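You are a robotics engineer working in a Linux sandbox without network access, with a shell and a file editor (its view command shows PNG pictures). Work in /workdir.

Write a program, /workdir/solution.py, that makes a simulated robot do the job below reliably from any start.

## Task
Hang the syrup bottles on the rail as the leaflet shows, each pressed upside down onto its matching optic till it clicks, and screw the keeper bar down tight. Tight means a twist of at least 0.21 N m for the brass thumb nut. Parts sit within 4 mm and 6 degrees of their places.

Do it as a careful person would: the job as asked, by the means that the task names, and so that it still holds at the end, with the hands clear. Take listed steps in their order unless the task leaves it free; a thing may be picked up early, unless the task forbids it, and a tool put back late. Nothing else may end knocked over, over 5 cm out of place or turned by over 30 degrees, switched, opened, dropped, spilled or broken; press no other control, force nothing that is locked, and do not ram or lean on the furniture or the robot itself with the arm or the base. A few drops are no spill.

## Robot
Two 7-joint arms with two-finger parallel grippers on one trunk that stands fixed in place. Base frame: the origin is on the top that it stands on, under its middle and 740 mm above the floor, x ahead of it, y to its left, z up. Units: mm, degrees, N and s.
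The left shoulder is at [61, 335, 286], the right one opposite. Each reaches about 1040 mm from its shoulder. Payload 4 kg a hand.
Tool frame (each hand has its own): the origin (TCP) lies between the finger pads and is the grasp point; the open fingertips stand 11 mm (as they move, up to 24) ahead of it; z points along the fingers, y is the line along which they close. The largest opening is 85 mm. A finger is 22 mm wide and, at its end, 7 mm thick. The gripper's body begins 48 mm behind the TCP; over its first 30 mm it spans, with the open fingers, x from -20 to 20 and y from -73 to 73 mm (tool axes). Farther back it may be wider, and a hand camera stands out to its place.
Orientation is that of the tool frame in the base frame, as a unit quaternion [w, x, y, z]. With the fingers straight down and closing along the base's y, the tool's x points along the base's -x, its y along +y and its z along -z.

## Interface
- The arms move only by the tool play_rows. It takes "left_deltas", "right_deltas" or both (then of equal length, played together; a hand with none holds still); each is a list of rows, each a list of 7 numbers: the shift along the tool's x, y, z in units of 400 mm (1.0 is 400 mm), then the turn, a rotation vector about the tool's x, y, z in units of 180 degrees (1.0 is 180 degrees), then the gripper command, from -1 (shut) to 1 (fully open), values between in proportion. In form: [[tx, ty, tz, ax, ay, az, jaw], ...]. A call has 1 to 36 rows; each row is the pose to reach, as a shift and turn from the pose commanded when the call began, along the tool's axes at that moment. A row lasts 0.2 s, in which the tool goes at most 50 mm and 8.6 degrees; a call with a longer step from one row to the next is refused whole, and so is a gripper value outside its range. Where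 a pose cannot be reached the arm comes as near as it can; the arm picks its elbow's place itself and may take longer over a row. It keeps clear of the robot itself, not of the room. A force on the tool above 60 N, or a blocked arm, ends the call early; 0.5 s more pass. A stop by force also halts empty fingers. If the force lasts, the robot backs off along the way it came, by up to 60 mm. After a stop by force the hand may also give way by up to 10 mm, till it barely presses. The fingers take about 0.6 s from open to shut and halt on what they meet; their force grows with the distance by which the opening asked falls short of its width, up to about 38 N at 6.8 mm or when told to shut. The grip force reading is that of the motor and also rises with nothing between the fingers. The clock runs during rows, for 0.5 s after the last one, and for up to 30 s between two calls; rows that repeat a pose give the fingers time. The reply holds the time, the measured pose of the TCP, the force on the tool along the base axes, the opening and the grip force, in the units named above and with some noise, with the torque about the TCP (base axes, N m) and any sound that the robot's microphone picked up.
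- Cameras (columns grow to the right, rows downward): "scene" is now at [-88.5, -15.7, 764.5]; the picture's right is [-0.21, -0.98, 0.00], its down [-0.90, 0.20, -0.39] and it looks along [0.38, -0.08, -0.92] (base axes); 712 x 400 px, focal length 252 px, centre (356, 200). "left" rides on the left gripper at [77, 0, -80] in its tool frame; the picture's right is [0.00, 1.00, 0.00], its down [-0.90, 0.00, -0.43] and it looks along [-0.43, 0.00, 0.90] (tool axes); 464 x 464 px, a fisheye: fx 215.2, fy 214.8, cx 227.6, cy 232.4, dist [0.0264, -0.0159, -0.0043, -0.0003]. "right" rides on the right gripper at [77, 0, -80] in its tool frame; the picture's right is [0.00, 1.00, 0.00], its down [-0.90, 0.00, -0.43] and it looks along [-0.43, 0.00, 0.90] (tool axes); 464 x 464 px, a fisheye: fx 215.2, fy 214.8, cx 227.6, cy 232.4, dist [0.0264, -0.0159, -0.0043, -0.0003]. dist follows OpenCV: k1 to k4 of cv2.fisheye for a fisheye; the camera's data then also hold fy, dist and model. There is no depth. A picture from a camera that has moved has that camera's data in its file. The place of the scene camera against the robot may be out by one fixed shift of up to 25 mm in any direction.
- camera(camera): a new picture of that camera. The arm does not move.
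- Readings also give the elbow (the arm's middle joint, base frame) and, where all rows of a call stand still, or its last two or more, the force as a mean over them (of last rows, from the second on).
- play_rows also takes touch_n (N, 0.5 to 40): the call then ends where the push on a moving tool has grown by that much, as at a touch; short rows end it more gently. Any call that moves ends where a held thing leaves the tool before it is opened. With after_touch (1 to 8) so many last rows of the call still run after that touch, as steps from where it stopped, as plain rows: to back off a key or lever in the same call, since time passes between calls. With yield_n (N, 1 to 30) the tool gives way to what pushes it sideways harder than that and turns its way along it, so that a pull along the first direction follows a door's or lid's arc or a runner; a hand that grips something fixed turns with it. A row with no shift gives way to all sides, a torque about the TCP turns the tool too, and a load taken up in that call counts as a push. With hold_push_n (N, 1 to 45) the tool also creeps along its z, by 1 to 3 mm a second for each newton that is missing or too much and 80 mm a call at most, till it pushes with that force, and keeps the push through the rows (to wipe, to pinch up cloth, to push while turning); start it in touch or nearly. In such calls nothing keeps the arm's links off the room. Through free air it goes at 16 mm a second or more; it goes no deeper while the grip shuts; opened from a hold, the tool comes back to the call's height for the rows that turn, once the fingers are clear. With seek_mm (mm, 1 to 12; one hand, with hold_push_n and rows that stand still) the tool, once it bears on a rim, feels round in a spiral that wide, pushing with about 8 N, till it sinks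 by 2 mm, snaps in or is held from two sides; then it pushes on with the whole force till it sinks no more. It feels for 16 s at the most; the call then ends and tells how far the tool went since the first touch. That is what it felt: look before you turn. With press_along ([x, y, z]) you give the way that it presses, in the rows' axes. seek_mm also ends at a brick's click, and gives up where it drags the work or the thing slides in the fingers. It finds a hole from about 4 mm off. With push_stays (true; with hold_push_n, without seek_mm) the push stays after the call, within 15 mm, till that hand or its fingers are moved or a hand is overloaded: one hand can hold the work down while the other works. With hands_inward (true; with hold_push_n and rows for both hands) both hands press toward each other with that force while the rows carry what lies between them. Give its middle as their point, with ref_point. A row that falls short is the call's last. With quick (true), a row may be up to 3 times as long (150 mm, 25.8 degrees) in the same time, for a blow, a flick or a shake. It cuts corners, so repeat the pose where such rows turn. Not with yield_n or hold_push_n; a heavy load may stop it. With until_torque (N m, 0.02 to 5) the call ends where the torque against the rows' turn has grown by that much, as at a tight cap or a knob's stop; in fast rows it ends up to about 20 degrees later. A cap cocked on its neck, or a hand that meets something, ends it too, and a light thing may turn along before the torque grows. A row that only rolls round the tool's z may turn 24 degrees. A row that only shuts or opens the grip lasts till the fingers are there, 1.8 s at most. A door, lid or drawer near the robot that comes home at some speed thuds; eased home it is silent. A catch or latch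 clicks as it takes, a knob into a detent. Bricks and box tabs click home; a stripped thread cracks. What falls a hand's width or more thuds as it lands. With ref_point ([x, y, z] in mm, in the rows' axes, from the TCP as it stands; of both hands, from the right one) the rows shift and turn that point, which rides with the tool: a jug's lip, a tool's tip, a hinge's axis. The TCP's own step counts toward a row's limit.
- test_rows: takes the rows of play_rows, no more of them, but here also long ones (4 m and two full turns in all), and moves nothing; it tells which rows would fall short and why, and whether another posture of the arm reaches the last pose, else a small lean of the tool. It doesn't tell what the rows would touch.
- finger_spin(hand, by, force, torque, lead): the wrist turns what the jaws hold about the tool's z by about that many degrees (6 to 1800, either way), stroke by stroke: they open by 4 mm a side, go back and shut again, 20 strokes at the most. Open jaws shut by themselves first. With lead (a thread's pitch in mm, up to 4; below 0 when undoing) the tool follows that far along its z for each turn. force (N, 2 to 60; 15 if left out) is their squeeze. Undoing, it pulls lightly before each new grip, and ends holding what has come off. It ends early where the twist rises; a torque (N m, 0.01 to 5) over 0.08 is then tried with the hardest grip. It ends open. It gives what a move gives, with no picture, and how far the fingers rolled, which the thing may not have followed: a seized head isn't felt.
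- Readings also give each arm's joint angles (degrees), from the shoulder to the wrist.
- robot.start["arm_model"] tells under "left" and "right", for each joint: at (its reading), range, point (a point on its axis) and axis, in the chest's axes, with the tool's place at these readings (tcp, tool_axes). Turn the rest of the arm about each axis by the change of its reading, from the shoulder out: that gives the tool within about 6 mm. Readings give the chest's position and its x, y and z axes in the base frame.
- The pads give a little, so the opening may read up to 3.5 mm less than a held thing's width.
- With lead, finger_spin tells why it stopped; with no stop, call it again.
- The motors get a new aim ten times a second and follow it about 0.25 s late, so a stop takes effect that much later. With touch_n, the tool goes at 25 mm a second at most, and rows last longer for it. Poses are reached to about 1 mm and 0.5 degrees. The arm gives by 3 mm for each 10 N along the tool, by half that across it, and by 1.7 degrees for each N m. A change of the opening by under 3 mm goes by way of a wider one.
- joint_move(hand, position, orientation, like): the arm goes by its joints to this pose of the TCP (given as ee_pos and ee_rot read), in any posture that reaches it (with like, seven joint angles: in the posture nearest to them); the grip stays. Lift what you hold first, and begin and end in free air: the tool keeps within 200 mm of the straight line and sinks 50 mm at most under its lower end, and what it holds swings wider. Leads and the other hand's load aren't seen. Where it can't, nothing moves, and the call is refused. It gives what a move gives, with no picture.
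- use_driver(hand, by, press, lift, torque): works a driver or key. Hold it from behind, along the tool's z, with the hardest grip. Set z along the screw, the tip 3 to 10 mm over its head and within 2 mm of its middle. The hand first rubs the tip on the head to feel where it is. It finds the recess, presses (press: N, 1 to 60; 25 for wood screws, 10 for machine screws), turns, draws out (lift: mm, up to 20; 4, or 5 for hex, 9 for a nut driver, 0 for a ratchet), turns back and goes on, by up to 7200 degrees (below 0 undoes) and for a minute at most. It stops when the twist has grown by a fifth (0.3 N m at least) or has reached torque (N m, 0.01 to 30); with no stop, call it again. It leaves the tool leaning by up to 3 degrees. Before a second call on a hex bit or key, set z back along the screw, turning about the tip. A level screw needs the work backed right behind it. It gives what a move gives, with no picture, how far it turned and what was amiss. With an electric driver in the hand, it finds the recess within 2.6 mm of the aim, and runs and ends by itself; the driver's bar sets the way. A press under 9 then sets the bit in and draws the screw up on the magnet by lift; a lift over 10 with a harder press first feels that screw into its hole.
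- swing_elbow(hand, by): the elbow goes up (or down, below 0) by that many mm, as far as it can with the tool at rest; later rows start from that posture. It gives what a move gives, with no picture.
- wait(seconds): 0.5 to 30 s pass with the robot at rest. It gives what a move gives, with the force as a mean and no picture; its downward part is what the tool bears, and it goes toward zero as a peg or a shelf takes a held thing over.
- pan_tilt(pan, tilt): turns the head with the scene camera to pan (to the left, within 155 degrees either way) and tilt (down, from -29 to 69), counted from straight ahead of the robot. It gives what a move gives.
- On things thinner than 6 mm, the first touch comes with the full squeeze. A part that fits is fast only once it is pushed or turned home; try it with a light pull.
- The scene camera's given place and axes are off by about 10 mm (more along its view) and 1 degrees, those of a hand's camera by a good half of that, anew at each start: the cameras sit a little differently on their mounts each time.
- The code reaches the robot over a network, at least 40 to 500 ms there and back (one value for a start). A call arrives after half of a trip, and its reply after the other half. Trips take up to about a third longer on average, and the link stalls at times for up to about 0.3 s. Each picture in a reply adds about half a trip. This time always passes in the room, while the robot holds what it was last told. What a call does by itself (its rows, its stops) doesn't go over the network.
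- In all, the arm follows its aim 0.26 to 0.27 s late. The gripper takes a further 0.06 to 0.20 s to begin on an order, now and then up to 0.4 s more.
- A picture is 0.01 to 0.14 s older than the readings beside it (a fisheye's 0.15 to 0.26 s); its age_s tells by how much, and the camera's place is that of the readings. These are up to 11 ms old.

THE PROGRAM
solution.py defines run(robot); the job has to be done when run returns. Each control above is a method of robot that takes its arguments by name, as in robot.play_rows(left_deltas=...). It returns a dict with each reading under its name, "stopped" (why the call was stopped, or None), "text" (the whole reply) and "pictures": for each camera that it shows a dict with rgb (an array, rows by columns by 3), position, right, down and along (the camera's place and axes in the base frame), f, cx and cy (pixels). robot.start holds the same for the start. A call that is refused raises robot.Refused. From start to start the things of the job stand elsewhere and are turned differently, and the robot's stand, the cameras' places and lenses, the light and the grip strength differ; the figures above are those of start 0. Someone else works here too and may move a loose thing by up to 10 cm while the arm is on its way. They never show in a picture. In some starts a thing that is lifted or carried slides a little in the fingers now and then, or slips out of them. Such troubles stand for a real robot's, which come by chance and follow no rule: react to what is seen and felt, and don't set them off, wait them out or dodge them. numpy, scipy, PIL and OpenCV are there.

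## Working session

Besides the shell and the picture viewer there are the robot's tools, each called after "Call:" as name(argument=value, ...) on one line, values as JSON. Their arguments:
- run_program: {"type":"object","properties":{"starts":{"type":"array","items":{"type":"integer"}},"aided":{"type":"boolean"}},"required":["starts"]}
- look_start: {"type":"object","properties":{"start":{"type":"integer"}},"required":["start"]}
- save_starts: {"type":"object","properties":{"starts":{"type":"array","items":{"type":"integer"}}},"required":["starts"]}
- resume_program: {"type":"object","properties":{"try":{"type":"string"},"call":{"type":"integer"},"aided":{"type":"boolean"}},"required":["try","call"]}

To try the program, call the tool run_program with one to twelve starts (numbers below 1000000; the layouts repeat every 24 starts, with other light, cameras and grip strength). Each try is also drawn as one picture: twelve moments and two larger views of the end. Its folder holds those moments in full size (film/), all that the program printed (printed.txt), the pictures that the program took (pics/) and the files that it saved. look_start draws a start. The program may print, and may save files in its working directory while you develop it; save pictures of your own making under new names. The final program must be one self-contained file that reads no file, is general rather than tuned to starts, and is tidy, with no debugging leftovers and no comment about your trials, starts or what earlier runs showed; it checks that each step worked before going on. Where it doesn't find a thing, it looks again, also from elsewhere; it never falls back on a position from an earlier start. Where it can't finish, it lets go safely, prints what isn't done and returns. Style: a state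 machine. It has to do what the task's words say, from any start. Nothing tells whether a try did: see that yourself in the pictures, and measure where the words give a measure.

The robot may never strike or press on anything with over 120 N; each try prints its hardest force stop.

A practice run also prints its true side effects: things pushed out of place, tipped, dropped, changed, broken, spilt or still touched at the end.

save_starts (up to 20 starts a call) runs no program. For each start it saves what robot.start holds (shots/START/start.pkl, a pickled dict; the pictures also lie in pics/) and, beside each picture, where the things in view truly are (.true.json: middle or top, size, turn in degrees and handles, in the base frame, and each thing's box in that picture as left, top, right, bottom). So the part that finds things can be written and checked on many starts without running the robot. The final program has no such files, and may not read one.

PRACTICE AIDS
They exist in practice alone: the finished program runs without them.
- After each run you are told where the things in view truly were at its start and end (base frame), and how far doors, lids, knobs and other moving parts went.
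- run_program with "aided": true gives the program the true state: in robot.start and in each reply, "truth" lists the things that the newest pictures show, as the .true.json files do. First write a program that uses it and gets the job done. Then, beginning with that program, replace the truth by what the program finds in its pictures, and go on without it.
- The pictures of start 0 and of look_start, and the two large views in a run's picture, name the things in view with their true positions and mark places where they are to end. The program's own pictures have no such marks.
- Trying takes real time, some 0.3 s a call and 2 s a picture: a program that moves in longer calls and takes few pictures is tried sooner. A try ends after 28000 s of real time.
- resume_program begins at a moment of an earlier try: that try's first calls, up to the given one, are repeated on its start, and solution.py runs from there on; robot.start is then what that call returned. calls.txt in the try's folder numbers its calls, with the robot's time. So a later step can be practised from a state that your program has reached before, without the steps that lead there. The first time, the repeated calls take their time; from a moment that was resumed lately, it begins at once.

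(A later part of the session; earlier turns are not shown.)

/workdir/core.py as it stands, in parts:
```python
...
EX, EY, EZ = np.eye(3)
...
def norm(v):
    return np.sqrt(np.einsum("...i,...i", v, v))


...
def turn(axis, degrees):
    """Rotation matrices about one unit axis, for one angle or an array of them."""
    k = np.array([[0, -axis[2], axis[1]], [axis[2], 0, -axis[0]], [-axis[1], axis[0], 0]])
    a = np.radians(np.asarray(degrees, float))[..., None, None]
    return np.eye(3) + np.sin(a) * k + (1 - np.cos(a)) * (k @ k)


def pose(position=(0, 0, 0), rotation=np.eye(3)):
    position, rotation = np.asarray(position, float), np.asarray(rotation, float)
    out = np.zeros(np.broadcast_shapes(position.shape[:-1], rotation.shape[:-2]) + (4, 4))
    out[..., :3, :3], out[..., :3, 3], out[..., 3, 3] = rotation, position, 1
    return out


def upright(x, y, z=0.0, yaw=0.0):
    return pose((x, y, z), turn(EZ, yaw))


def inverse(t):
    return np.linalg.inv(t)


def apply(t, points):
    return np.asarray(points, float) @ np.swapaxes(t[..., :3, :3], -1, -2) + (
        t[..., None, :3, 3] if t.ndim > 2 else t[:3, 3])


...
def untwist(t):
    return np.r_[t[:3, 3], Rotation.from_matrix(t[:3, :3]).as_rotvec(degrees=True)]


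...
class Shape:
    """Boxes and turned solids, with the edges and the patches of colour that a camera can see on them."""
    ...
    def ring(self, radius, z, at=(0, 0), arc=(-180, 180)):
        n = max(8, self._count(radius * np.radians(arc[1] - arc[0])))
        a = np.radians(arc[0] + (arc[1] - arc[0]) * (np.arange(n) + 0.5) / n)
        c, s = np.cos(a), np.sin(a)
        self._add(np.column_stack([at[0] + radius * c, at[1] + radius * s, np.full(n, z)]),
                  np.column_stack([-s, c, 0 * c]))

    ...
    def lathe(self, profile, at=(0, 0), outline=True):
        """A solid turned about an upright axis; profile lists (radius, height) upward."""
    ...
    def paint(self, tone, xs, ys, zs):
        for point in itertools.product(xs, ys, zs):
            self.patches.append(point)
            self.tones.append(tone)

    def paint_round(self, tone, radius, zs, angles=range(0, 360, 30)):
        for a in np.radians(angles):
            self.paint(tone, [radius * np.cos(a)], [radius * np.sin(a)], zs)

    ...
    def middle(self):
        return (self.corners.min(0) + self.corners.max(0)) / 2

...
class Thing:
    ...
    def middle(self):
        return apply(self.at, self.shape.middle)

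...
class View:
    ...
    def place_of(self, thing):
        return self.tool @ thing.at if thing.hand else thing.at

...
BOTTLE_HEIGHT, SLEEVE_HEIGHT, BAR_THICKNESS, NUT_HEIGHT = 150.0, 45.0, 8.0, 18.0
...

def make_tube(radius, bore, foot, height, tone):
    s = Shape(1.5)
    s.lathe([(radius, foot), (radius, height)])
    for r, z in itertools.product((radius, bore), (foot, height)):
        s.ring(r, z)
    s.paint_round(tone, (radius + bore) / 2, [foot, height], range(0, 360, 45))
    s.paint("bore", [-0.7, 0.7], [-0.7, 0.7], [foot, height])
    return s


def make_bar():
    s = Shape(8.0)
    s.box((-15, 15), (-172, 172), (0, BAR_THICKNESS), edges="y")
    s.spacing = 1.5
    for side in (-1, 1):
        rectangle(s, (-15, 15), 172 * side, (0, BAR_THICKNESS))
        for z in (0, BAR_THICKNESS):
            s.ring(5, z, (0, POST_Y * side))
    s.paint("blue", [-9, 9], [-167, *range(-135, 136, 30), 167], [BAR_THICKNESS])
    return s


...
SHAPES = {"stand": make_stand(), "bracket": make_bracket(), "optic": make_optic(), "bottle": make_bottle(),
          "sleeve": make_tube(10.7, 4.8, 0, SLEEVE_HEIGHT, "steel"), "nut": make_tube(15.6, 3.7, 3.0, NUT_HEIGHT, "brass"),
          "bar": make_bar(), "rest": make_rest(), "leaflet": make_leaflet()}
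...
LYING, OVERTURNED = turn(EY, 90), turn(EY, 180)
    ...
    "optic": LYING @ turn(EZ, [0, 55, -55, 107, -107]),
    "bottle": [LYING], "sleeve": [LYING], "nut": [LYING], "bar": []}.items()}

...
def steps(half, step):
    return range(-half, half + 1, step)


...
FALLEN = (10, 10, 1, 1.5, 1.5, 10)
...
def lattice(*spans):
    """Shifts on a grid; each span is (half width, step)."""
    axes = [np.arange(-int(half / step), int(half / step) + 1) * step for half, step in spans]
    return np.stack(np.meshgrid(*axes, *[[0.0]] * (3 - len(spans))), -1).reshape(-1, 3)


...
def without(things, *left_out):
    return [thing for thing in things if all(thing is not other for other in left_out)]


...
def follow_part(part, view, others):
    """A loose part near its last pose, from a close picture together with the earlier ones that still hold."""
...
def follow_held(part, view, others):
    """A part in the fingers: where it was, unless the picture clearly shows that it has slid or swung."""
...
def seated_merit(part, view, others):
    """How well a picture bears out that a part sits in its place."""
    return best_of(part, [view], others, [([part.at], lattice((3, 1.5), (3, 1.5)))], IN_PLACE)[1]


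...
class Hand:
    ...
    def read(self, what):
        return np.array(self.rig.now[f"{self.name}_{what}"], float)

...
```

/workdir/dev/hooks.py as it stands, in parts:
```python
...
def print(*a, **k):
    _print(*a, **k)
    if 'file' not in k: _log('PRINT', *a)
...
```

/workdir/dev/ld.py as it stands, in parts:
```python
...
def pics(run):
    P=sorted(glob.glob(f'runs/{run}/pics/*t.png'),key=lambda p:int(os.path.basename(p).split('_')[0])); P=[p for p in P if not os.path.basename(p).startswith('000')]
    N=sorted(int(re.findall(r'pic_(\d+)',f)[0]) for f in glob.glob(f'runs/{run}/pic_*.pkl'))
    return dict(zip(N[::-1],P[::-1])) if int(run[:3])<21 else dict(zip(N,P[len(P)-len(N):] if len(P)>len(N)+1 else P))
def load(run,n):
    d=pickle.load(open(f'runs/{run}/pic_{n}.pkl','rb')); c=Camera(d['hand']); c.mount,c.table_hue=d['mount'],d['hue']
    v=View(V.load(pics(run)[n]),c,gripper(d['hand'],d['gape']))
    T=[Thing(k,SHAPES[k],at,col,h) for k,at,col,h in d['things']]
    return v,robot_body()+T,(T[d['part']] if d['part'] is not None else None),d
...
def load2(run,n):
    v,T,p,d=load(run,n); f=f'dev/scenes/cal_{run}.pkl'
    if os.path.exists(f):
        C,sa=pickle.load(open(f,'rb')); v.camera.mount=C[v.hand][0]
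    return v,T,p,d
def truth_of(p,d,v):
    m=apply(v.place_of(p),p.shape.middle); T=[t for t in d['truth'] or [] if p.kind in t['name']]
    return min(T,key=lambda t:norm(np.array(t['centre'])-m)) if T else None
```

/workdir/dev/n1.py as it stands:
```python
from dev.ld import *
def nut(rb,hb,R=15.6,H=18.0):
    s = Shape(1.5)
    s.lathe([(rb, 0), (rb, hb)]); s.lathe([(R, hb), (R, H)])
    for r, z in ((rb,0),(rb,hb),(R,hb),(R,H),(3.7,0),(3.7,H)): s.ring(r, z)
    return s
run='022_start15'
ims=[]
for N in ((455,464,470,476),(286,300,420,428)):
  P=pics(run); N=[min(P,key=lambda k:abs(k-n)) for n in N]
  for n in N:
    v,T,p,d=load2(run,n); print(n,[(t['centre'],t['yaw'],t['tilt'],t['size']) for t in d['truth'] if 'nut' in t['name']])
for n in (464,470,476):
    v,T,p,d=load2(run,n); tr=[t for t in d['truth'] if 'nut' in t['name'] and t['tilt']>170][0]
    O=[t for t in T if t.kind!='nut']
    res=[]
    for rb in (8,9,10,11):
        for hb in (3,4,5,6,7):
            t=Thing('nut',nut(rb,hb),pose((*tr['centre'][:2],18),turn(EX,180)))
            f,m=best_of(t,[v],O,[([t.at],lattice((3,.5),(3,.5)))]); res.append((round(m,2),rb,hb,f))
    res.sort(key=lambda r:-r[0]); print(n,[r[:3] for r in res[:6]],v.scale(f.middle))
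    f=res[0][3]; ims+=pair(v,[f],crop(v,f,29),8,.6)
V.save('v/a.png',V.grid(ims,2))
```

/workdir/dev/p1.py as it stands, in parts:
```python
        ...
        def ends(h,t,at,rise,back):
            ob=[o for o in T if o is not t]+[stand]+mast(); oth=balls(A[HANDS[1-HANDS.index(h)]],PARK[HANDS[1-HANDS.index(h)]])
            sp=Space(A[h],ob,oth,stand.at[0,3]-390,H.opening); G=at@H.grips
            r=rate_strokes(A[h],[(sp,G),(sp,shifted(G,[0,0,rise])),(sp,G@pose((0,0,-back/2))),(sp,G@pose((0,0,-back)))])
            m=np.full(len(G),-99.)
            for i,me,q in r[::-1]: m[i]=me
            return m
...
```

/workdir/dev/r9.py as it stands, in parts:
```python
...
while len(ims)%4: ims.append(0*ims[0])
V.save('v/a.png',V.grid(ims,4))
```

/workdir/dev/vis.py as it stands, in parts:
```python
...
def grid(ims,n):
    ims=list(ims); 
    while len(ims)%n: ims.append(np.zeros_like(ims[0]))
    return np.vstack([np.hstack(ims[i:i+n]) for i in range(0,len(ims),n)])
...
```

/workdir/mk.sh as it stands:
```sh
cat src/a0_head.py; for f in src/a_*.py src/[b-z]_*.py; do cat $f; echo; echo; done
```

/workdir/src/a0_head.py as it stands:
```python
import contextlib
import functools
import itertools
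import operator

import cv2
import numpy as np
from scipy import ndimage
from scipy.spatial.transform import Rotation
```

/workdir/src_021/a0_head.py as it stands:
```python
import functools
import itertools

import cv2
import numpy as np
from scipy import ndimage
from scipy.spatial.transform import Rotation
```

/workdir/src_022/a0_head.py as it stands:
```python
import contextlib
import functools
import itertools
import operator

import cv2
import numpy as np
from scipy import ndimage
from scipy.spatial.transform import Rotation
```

View /workdir/v/a.png

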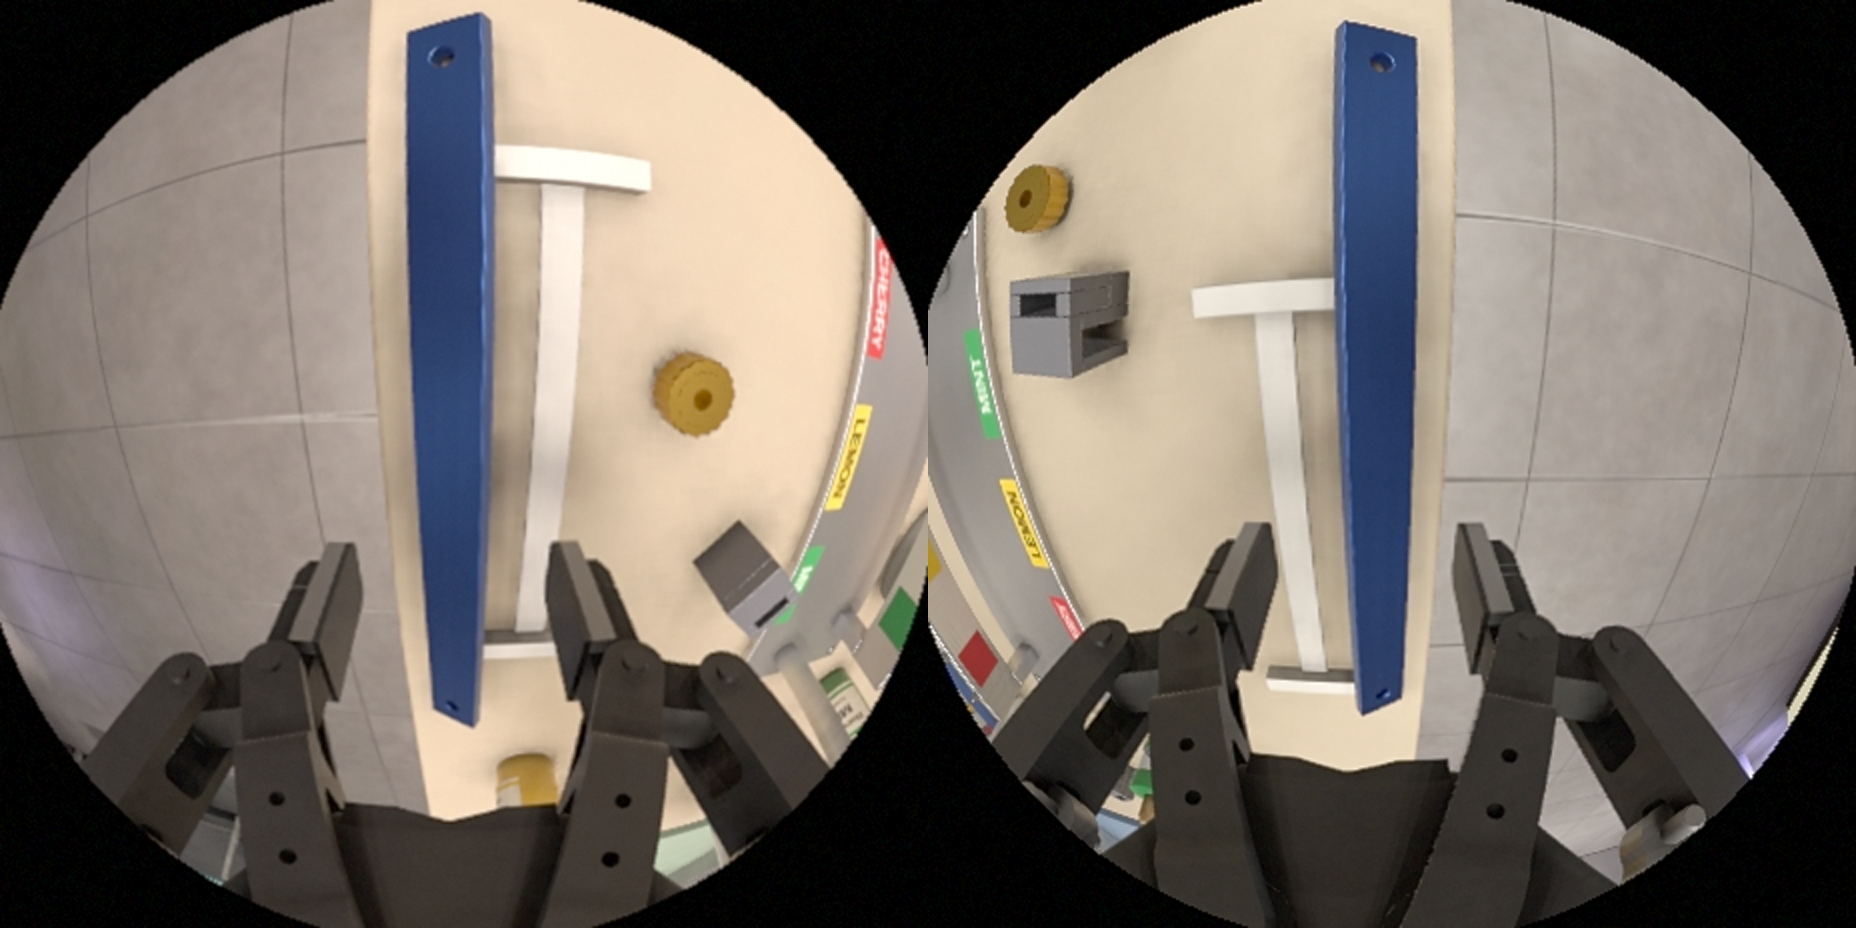

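```bash
cd /workdir; python - <<'P'
s=open('dev/n1.py').read()
i=s.index("for N in ((455"); j=s.index("for n in (464")
s=s[:i]+s[j:]
s=s.replace("for n in (464,470,476):","for n,at in ((455,None),(464,pose((380,-500,65),turn(EX,180))),(470,pose((380,-500,18),turn(EX,180))),(476,pose((380,-500,18),turn(EX,180)))):")
s=s.replace("; tr=[t for t in d['truth'] if 'nut' in t['name'] and t['tilt']>170][0]","")
s=s.replace("pose((*tr['centre'][:2],18),turn(EX,180)))","at); S=[at] if at is not None else [upright(380,-499,15.6,y)@pose(rotation=turn(EY,90))@pose(-9*EZ) for y in range(0,360,6)]")
s=s.replace("[([t.at],lattice((3,.5),(3,.5)))])","[(S,lattice((4,1),(4,1)))],FALLEN)")
s=s.replace("V.grid(ims,2)","V.grid(ims,4)")
open('dev/n1.py','w').write(s)
P
export OMP_NUM_THREADS=1; python -m dev.n1
```

```text
455 [(0.71, 11, 4), (0.7, 10, 4), (0.69, 9, 4), (0.69, 11, 3), (0.68, 8, 3), (0.68, 9, 3)] 1.1477620631814267
464 [(0.57, 11, 4), (0.56, 11, 3), (0.55, 10, 4), (0.54, 10, 5), (0.52, 9, 4), (0.52, 10, 3)] 1.5716699707035193
470 [(0.69, 8, 3), (0.68, 9, 3), (0.67, 8, 4), (0.67, 9, 4), (0.66, 10, 3), (0.65, 10, 4)] 1.1555672002652286
476 [(0.72, 10, 3), (0.72, 10, 4), (0.71, 10, 5), (0.68, 10, 6), (0.68, 11, 5), (0.68, 11, 6)] 1.182539623809384
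```

View /workdir/v/a.png

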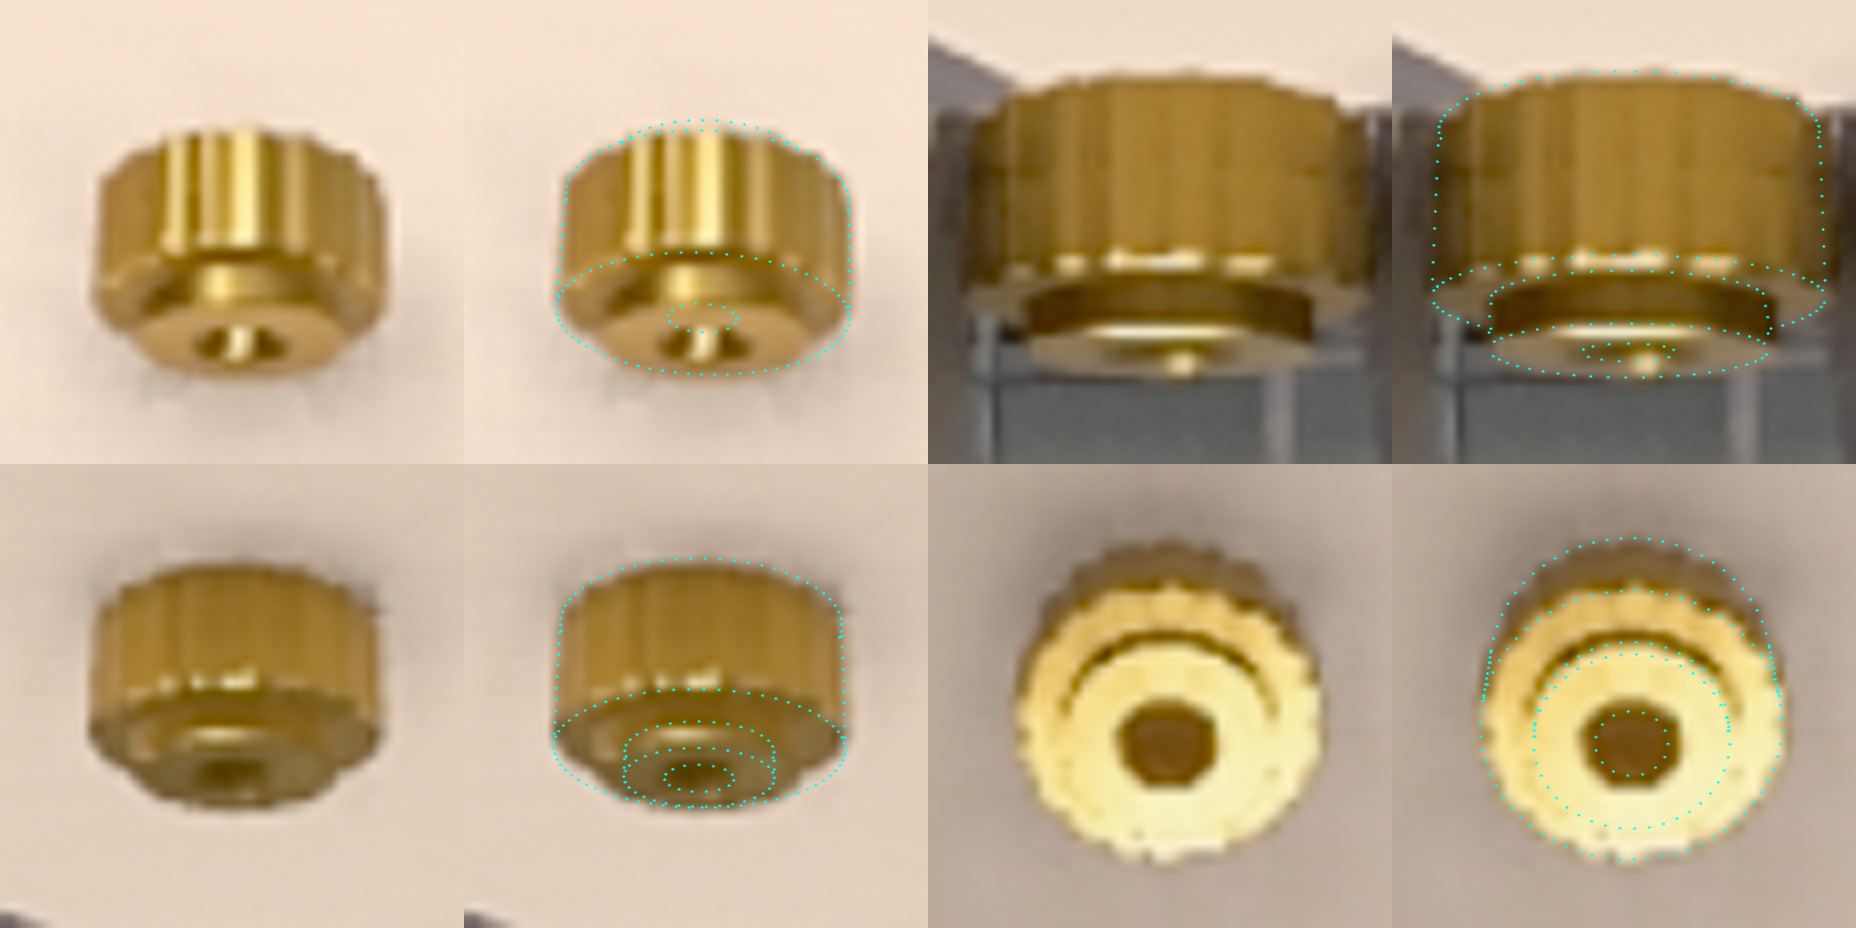

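```bash
cd /workdir; cat > dev/n2.py <<'P'
from dev.ld import *
import sys
K=sys.argv[1]
for run in [r[5:] for r in sorted(glob.glob('runs/02[0-2]_*'))]:
    try: P=pics(run)
    except Exception: continue
    out=[]
    for n in P:
        d=pickle.load(open(f'runs/{run}/pic_{n}.pkl','rb'))
        if d['part'] is not None and d['things'][d['part']][0]==K:
            v,T,p,d=load2(run,n); O=without(T,p); tr=truth_of(p,d,v)
            if not tr or tr['tilt']>5 or norm(tr['centre']-apply(v.place_of(p),p.shape.middle))>8: continue
            if p.hand:
                f,m=follow_held(p,v,O); out.append('H%.2f %.1f %.1f'%(m,*untwist(f.at@inverse(p.at))[[0,2]]))
            elif p.middle[2]>200: out.append('S%.2f'%seated_merit(p,v,O))
            else:
                f,m=follow_part(p,v,O); out.append('F%.2f %.1f'%(m,norm((f.middle-tr['centre'])[:2])))
    if out: print(run,' | '.join(out))
P
export OMP_NUM_THREADS=1; python -m dev.n2 nut; cat > /tmp/e2.py <<'P'
from dev.ed import *
cut('d_parts','def make_tube(','def make_bar','''def make_tube(steps, bores, tone):
    """A tube; steps lists (radius, foot, top) upward, and bores holds the hole's radius at both ends."""
    s = Shape(1.5)
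    for radius, foot, top in steps:
        s.lathe([(radius, foot), (radius, top)])
        s.ring(radius, foot)
        s.ring(radius, top)
    for radius, bore, z in zip((steps[0][0], steps[-1][0]), bores, (0, steps[-1][2])):
        s.ring(bore, z)
        s.paint_round(tone, (radius + bore) / 2, [z], range(0, 360, 45))
        s.paint("bore", [-0.7, 0.7], [-0.7, 0.7], [z])
    return s


''')
sub('d_parts','''"sleeve": make_tube(10.7, 4.8, 0, SLEEVE_HEIGHT, "steel"), "nut": make_tube(15.6, 3.7, 3.0, NUT_HEIGHT, "brass"),''','''"sleeve": make_tube([(10.7, 0, SLEEVE_HEIGHT)], (4.8, 4.8), "steel"),
          "nut": make_tube([(11, 0, 4), (15.6, 4, NUT_HEIGHT)], (5, 3.7), "brass"),''')
sub('d_parts','"nut": [LYING]','"nut": [LYING, OVERTURNED]')
P
PYTHONPATH=. python /tmp/e2.py; sh mk.sh > core.py; echo; python -m dev.n2 nut
```

```text
020_start53 H0.80 0.4 0.4 | H0.79 0.5 0.4 | H0.80 0.4 0.4 | H0.78 0.1 0.2 | F0.70 1.9 | S0.70 | H0.74 -1.9 -1.5 | H0.75 -0.7 -0.8 | H0.78 -0.4 -0.4 | H0.81 -0.3 0.0 | H0.81 -0.2 0.0 | H0.80 0.2 0.3 | H0.79 -0.3 0.1 | F0.68 0.8
020_start56 S0.66 | H0.82 -0.6 -0.5 | H0.80 -0.4 -0.7 | H0.80 -0.3 -0.6 | H0.80 -0.6 -0.3 | H0.81 -0.3 0.0 | H0.81 -0.3 0.2 | H0.79 -0.6 -0.0 | F0.83 1.1 | H0.83 0.3 0.4 | H0.83 0.3 0.3 | H0.82 0.4 0.5 | H0.81 -0.1 0.2 | F0.83 0.4
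020_start58 S0.68 | H0.78 0.4 0.4 | H0.81 0.0 0.0 | H0.80 -0.1 0.1 | H0.82 0.3 0.4 | H0.82 0.3 0.4 | H0.80 0.2 0.3 | H0.81 -0.4 -0.1 | F0.78 0.2 | S0.67 | H0.76 -0.1 -0.0 | H0.77 0.5 0.4 | H0.80 0.4 0.4 | H0.79 0.4 0.5 | H0.79 0.4 0.5 | H0.80 0.1 0.2 | H0.79 -0.5 -0.2 | F0.77 0.5
021_start62 F0.79 0.4 | H0.80 -0.0 0.3 | H0.80 0.4 0.5 | S0.67 | F0.76 1.5 | H0.70 -0.4 -0.1 | F0.78 1.5 | H0.77 -0.1 0.2 | H0.77 0.1 0.3 | S0.69
022_start15 F0.82 0.7

020_start53 H0.80 0.6 0.3 | H0.79 0.6 0.4 | H0.80 0.5 0.4 | H0.78 0.2 0.2 | F0.68 1.6 | S0.69 | H0.74 -1.9 -1.5 | H0.78 -1.0 -0.8 | H0.79 -0.5 -0.3 | H0.81 -0.1 0.0 | H0.81 -0.1 0.1 | H0.81 0.3 0.4 | H0.80 -0.1 0.1 | F0.67 0.4
020_start56 S0.67 | H0.82 -0.4 -0.6 | H0.81 -0.4 -0.8 | H0.80 -0.2 -0.6 | H0.79 -0.4 -0.3 | H0.81 -0.0 -0.0 | H0.81 -0.1 0.2 | H0.79 -0.4 -0.0 | F0.83 1.0 | H0.83 0.5 0.3 | H0.83 0.5 0.3 | H0.83 0.5 0.5 | H0.82 0.1 0.3 | F0.83 0.3
020_start58 S0.68 | H0.78 0.5 0.4 | H0.80 0.3 -0.0 | H0.80 0.0 0.1 | H0.82 0.5 0.5 | H0.82 0.4 0.5 | H0.81 0.4 0.4 | H0.82 -0.2 0.0 | F0.78 0.1 | S0.67 | H0.75 0.1 -0.0 | H0.78 0.7 0.4 | H0.80 0.5 0.4 | H0.79 0.5 0.5 | H0.79 0.4 0.5 | H0.81 0.3 0.3 | H0.80 -0.4 -0.1 | F0.77 0.8
021_start62 F0.80 0.5 | H0.81 0.1 0.3 | H0.81 0.5 0.5 | S0.66 | F0.76 1.2 | H0.73 -0.4 -0.0 | F0.78 1.3 | H0.77 0.1 0.2 | H0.78 0.4 0.4 | S0.70
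022_start15 F0.82 0.8
```

```bash
cd /workdir; export OMP_NUM_THREADS=1; python -c "
from dev.ld import *
print(list(pics('022_start0')))"; python -m dev.r9 70 022_start0:52,56,60,64:135,-128,25 2>&1 | tail -1; ./lg 022_start0 45 120 150 | head -50
```

```text
[7, 12, 16, 22, 26, 30, 38, 52, 59, 66, 73, 78, 87, 92, 98, 103, 106, 109, 112, 122, 132, 135, 148, 160, 168, 171, 181, 186, 194]
FileNotFoundError: [Errno 2] No such file or directory: 'runs/022_start0/pic_56.pkl'
PRINT The bracket has left the fingers.
 #47 {touch_n: 8} pos [152.1 -47.2 207.2] F [-0.7 -0.1 0.2] w 51.8 
 #52 pic right ([135.0, -128.0, 25.0], -7.0, 90, [8.0, 42.0])
 find bracket 0.44 [105. -1.4 78.6] z [0. 0. 10.]
 #59 pic right ([135.0, -128.0, 25.0], -7.0, 90, [8.0, 42.0])
 find bracket 0.44 [-26.7 552.6 18.1] z [7.4 6.7 -0.1]
 #66 pic left ([135.0, -128.0, 25.0], -7.0, 90, [8.0, 42.0])
 find bracket 0.41 [107.7 -177.4 84.9] z [-0. 0. 10.]
 #73 pic right ([135.0, -128.0, 25.0], -7.0, 90, [8.0, 42.0])
 find bracket 0.39 [107.4 -178.7 88.1] z [0. 0. 10.]
 #78 pic right ([11.0, -229.0, 21.0], -31.0, 0, [0.0, 42.0])
 find bracket 0.38 [107.8 -90. 78.9] z [0. 0. 10.]
 #87 pic left ([135.0, -128.0, 25.0], -7.0, 90, [8.0, 42.0])
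 find bracket 0.34 [424.2 452.1 18.1] z [5.7 -8.2 0.]
 #92 pic left ([135.0, -128.0, 25.0], -7.0, 90, [8.0, 42.0])
 find bracket 0.53 [92.6 -219.9 21.] z [0. 0. 10.]
 #98 pic left ([11.0, -229.0, 21.0], -31.0, 0, [0.0, 42.0])
 find bracket 0.49 [94.1 -219.6 21.] z [0. 0. 10.]
 #103 pic left ([11.0, -229.0, 21.0], -31.0, 0, [0.0, 42.0])
 find bracket 0.51 [94.1 -224.6 21.] z [0. 0. 10.]
 #106 pic left ([135.0, -128.0, 25.0], -7.0, 90, [8.0, 42.0])
 find bracket 0.51 [94.1 -224.6 21.] z [0. 0. 10.]
 #109 pic left ([135.0, -128.0, 25.0], -7.0, 90, [8.0, 42.0])
 find bracket 0.51 [94.1 -224.6 21.] z [0. 0. 10.]
 #112 pic left ([11.0, -229.0, 21.0], -31.0, 0, [0.0, 42.0])
 find bracket 0.53 [93.4 -217.1 21.] z [0. 0. 10.]
approach #112 t=344 bracket right left bracket z [-0. -0. -10.]
```

```bash
cd /workdir; export OMP_NUM_THREADS=1; python -m dev.r9 100 022_start0:52,59,66,73,87,92,106,109:135,-128,25 2>&1 | tail -1
```

```text
(no output)
```

View /workdir/v/a.png

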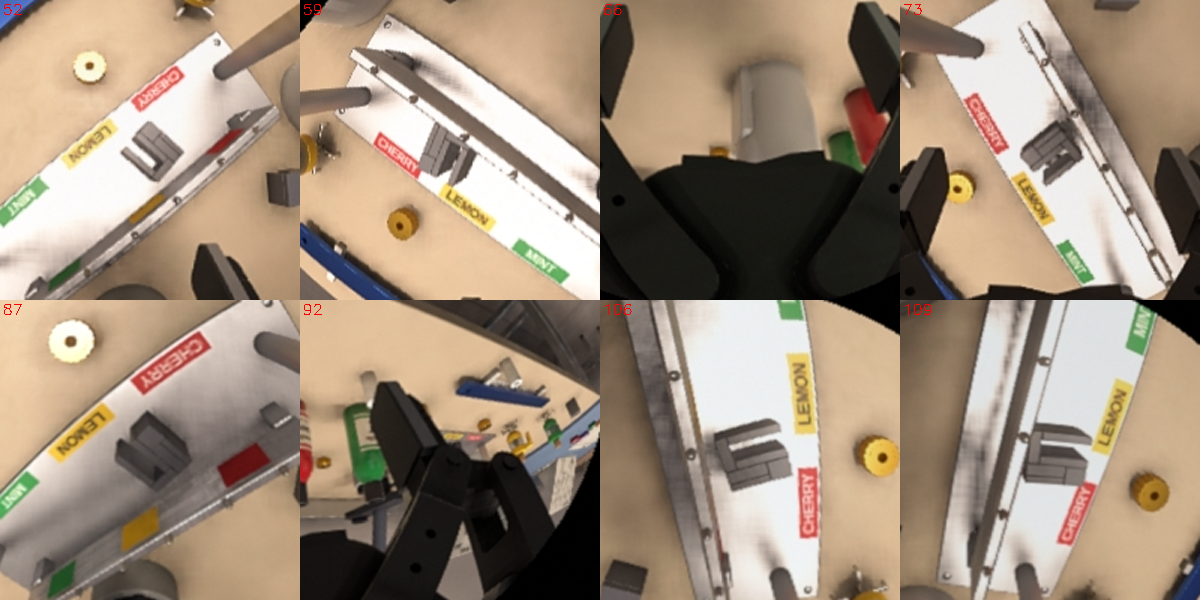

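```bash
cd /workdir; export OMP_NUM_THREADS=1; python -c "
from dev.ld import *
print(list(pics('022_start15')))"; ./lg 022_start15 44 130 150 | grep -v "^ #[0-9]* {" | head -40; python -m dev.t1 022_start15/sleeve/50,57,64 022_start15/nut/286,302 2>&1 | tail
```

```text
[5, 10, 14, 20, 24, 28, 37, 50, 54, 61, 64, 68, 71, 77, 81, 86, 91, 99, 106, 111, 121, 129, 133, 137, 141, 144, 148, 155, 163, 169, 177, 186, 189, 204, 211, 219, 222, 235, 243, 251, 254, 267, 273, 286, 289, 292, 295, 302, 308, 313, 316, 322, 328, 334, 338, 349, 355, 363, 368, 375, 386, 392, 405, 413, 423, 428, 436, 444, 450, 455, 464, 470, 476, 491, 495, 498, 501, 505, 508, 512, 516, 521, 525, 528, 532, 536, 539, 542, 545, 549, 553, 556, 561, 567, 577, 583, 589, 592, 604, 611, 615, 619, 623, 627, 631, 634, 638, 641, 645, 648, 651, 654, 657, 660, 663]
PRINT The sleeve has left the fingers.
 #50 pic right ([273.0, 162.0, 23.0], 160.0, 0, [0.0, 45.0])
 find sleeve 0.57 [443.5 122.1 10.2] z [-9.9 -0.4 -0.9]
 #54 pic right ([440.0, 121.0, 10.0], -84.0, 90, [-4.0, 25.0])
 find sleeve 0.45 [442.4 122.9 10.8] z [10. 0.8 0.2]
 #61 pic left ([440.0, 121.0, 10.0], -84.0, 90, [-4.0, 25.0])
 find sleeve 0.45 [444.1 121.8 11.8] z [9.9 1.1 0.1]
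 #64 pic left ([440.0, 121.0, 10.0], -84.0, 90, [-4.0, 25.0])
 find sleeve 0.39 [447. 415. 10.3] z [-10. 0.2 -0.1]
 #68 pic left ([440.0, 121.0, 10.0], -84.0, 90, [-4.0, 25.0])
 find sleeve 0.41 [457.4 408.2 9.9] z [0.3 -10. 0.4]
 #71 pic left ([273.0, 162.0, 23.0], 160.0, 0, [0.0, 45.0])
 find sleeve 0.35 [126. 384.6 12.1] z [9.3 -3.6 0.1]
 #77 pic left ([273.0, 162.0, 23.0], 160.0, 0, [0.0, 45.0])
 find sleeve 0.40 [459.4 388.1 10.1] z [2. -9.8 0.1]
 #81 pic left ([440.0, 121.0, 10.0], -84.0, 90, [-4.0, 25.0])
 find sleeve 0.37 [465.2 387.5 10.5] z [4.6 -8.9 -0.]
 #86 pic left ([273.0, 162.0, 23.0], 160.0, 0, [0.0, 45.0])
 find sleeve 0.32 [-22.3 -572.7 22.5] z [0. 0. 10.]
 #91 pic left ([273.0, 162.0, 23.0], 160.0, 0, [0.0, 45.0])
 find sleeve 0.43 [447.9 -222.7 8.7] z [-0.1 10. -0.]
 #99 pic right ([440.0, 121.0, 10.0], -84.0, 90, [-4.0, 25.0])
 find sleeve 0.33 [475.5 363.4 11.6] z [0.1 10. -0.3]
 #106 pic right ([273.0, 162.0, 23.0], 160.0, 0, [0.0, 45.0])
 find sleeve 0.32 [200.7 -395.6 258.9] z [0. 0. 10.]
 #111 pic right ([440.0, 121.0, 10.0], -84.0, 90, [-4.0, 25.0])
 find sleeve 0.32 [476. -515.7 10.7] z [-0.1 -10. 0.1]
 #121 pic left ([273.0, 162.0, 23.0], 160.0, 0, [0.0, 45.0])
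 find sleeve 0.32 [200.7 -395.6 258.9] z [0. 0. 10.]
 #129 pic right ([440.0, 121.0, 10.0], -84.0, 90, [-4.0, 25.0])
 find sleeve 0.43 [200.7 -395.5 259.1] z [0. 0. 10.]
  File "/workdir/dev/t1.py", line 6, in test
    for n in N: v,T,p,d=load2(run,n); VS.append(v)
                        ~~~~~^^^^^^^
  File "/workdir/dev/ld.py", line 18, in load2
    v,T,p,d=load(run,n); f=f'dev/scenes/cal_{run}.pkl'
            ~~~~^^^^^^^
  File "/workdir/dev/ld.py", line 8, in load
    d=pickle.load(open(f'runs/{run}/pic_{n}.pkl','rb')); c=Camera(d['hand']); c.mount,c.table_hue=d['mount'],d['hue']
                  ~~~~^^^^^^^^^^^^^^^^^^^^^^^^^^^^^^^^
FileNotFoundError: [Errno 2] No such file or directory: 'runs/022_start15/pic_57.pkl'
```

```bash
cd /workdir; export OMP_NUM_THREADS=1; python -m dev.t1 022_start15/sleeve/50,54 022_start15/sleeve/61,64 022_start15/nut/286,302 2>&1 | tail
```

```text
022_start15 sleeve [50, 54] 0.45 [442.38 122.93  10.77] axis [1.   0.08 0.02] x [ 0.02  0.   -1.  ] cpu 2.6
    truth [([440.0, 121.0, 10.0], -84.0, 90, [-4.0, 25.0])]
022_start15 sleeve [61, 64] 0.49 [444.36 127.27   9.23] axis [ 1.   -0.09  0.01] x [ 0.01 -0.   -1.  ] cpu 2.8
    truth [([440.0, 121.0, 10.0], -84.0, 90, [-4.0, 25.0])]
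022_start15 nut [286, 302] 0.43 [ 371.1  -237.88    8.36] axis [-0.  0. -1.] x [ 0.93 -0.37 -0.  ] cpu 4.6
    truth [([369.0, -245.0, 15.0], -108.0, 90, [-5.0, 35.0])]
```

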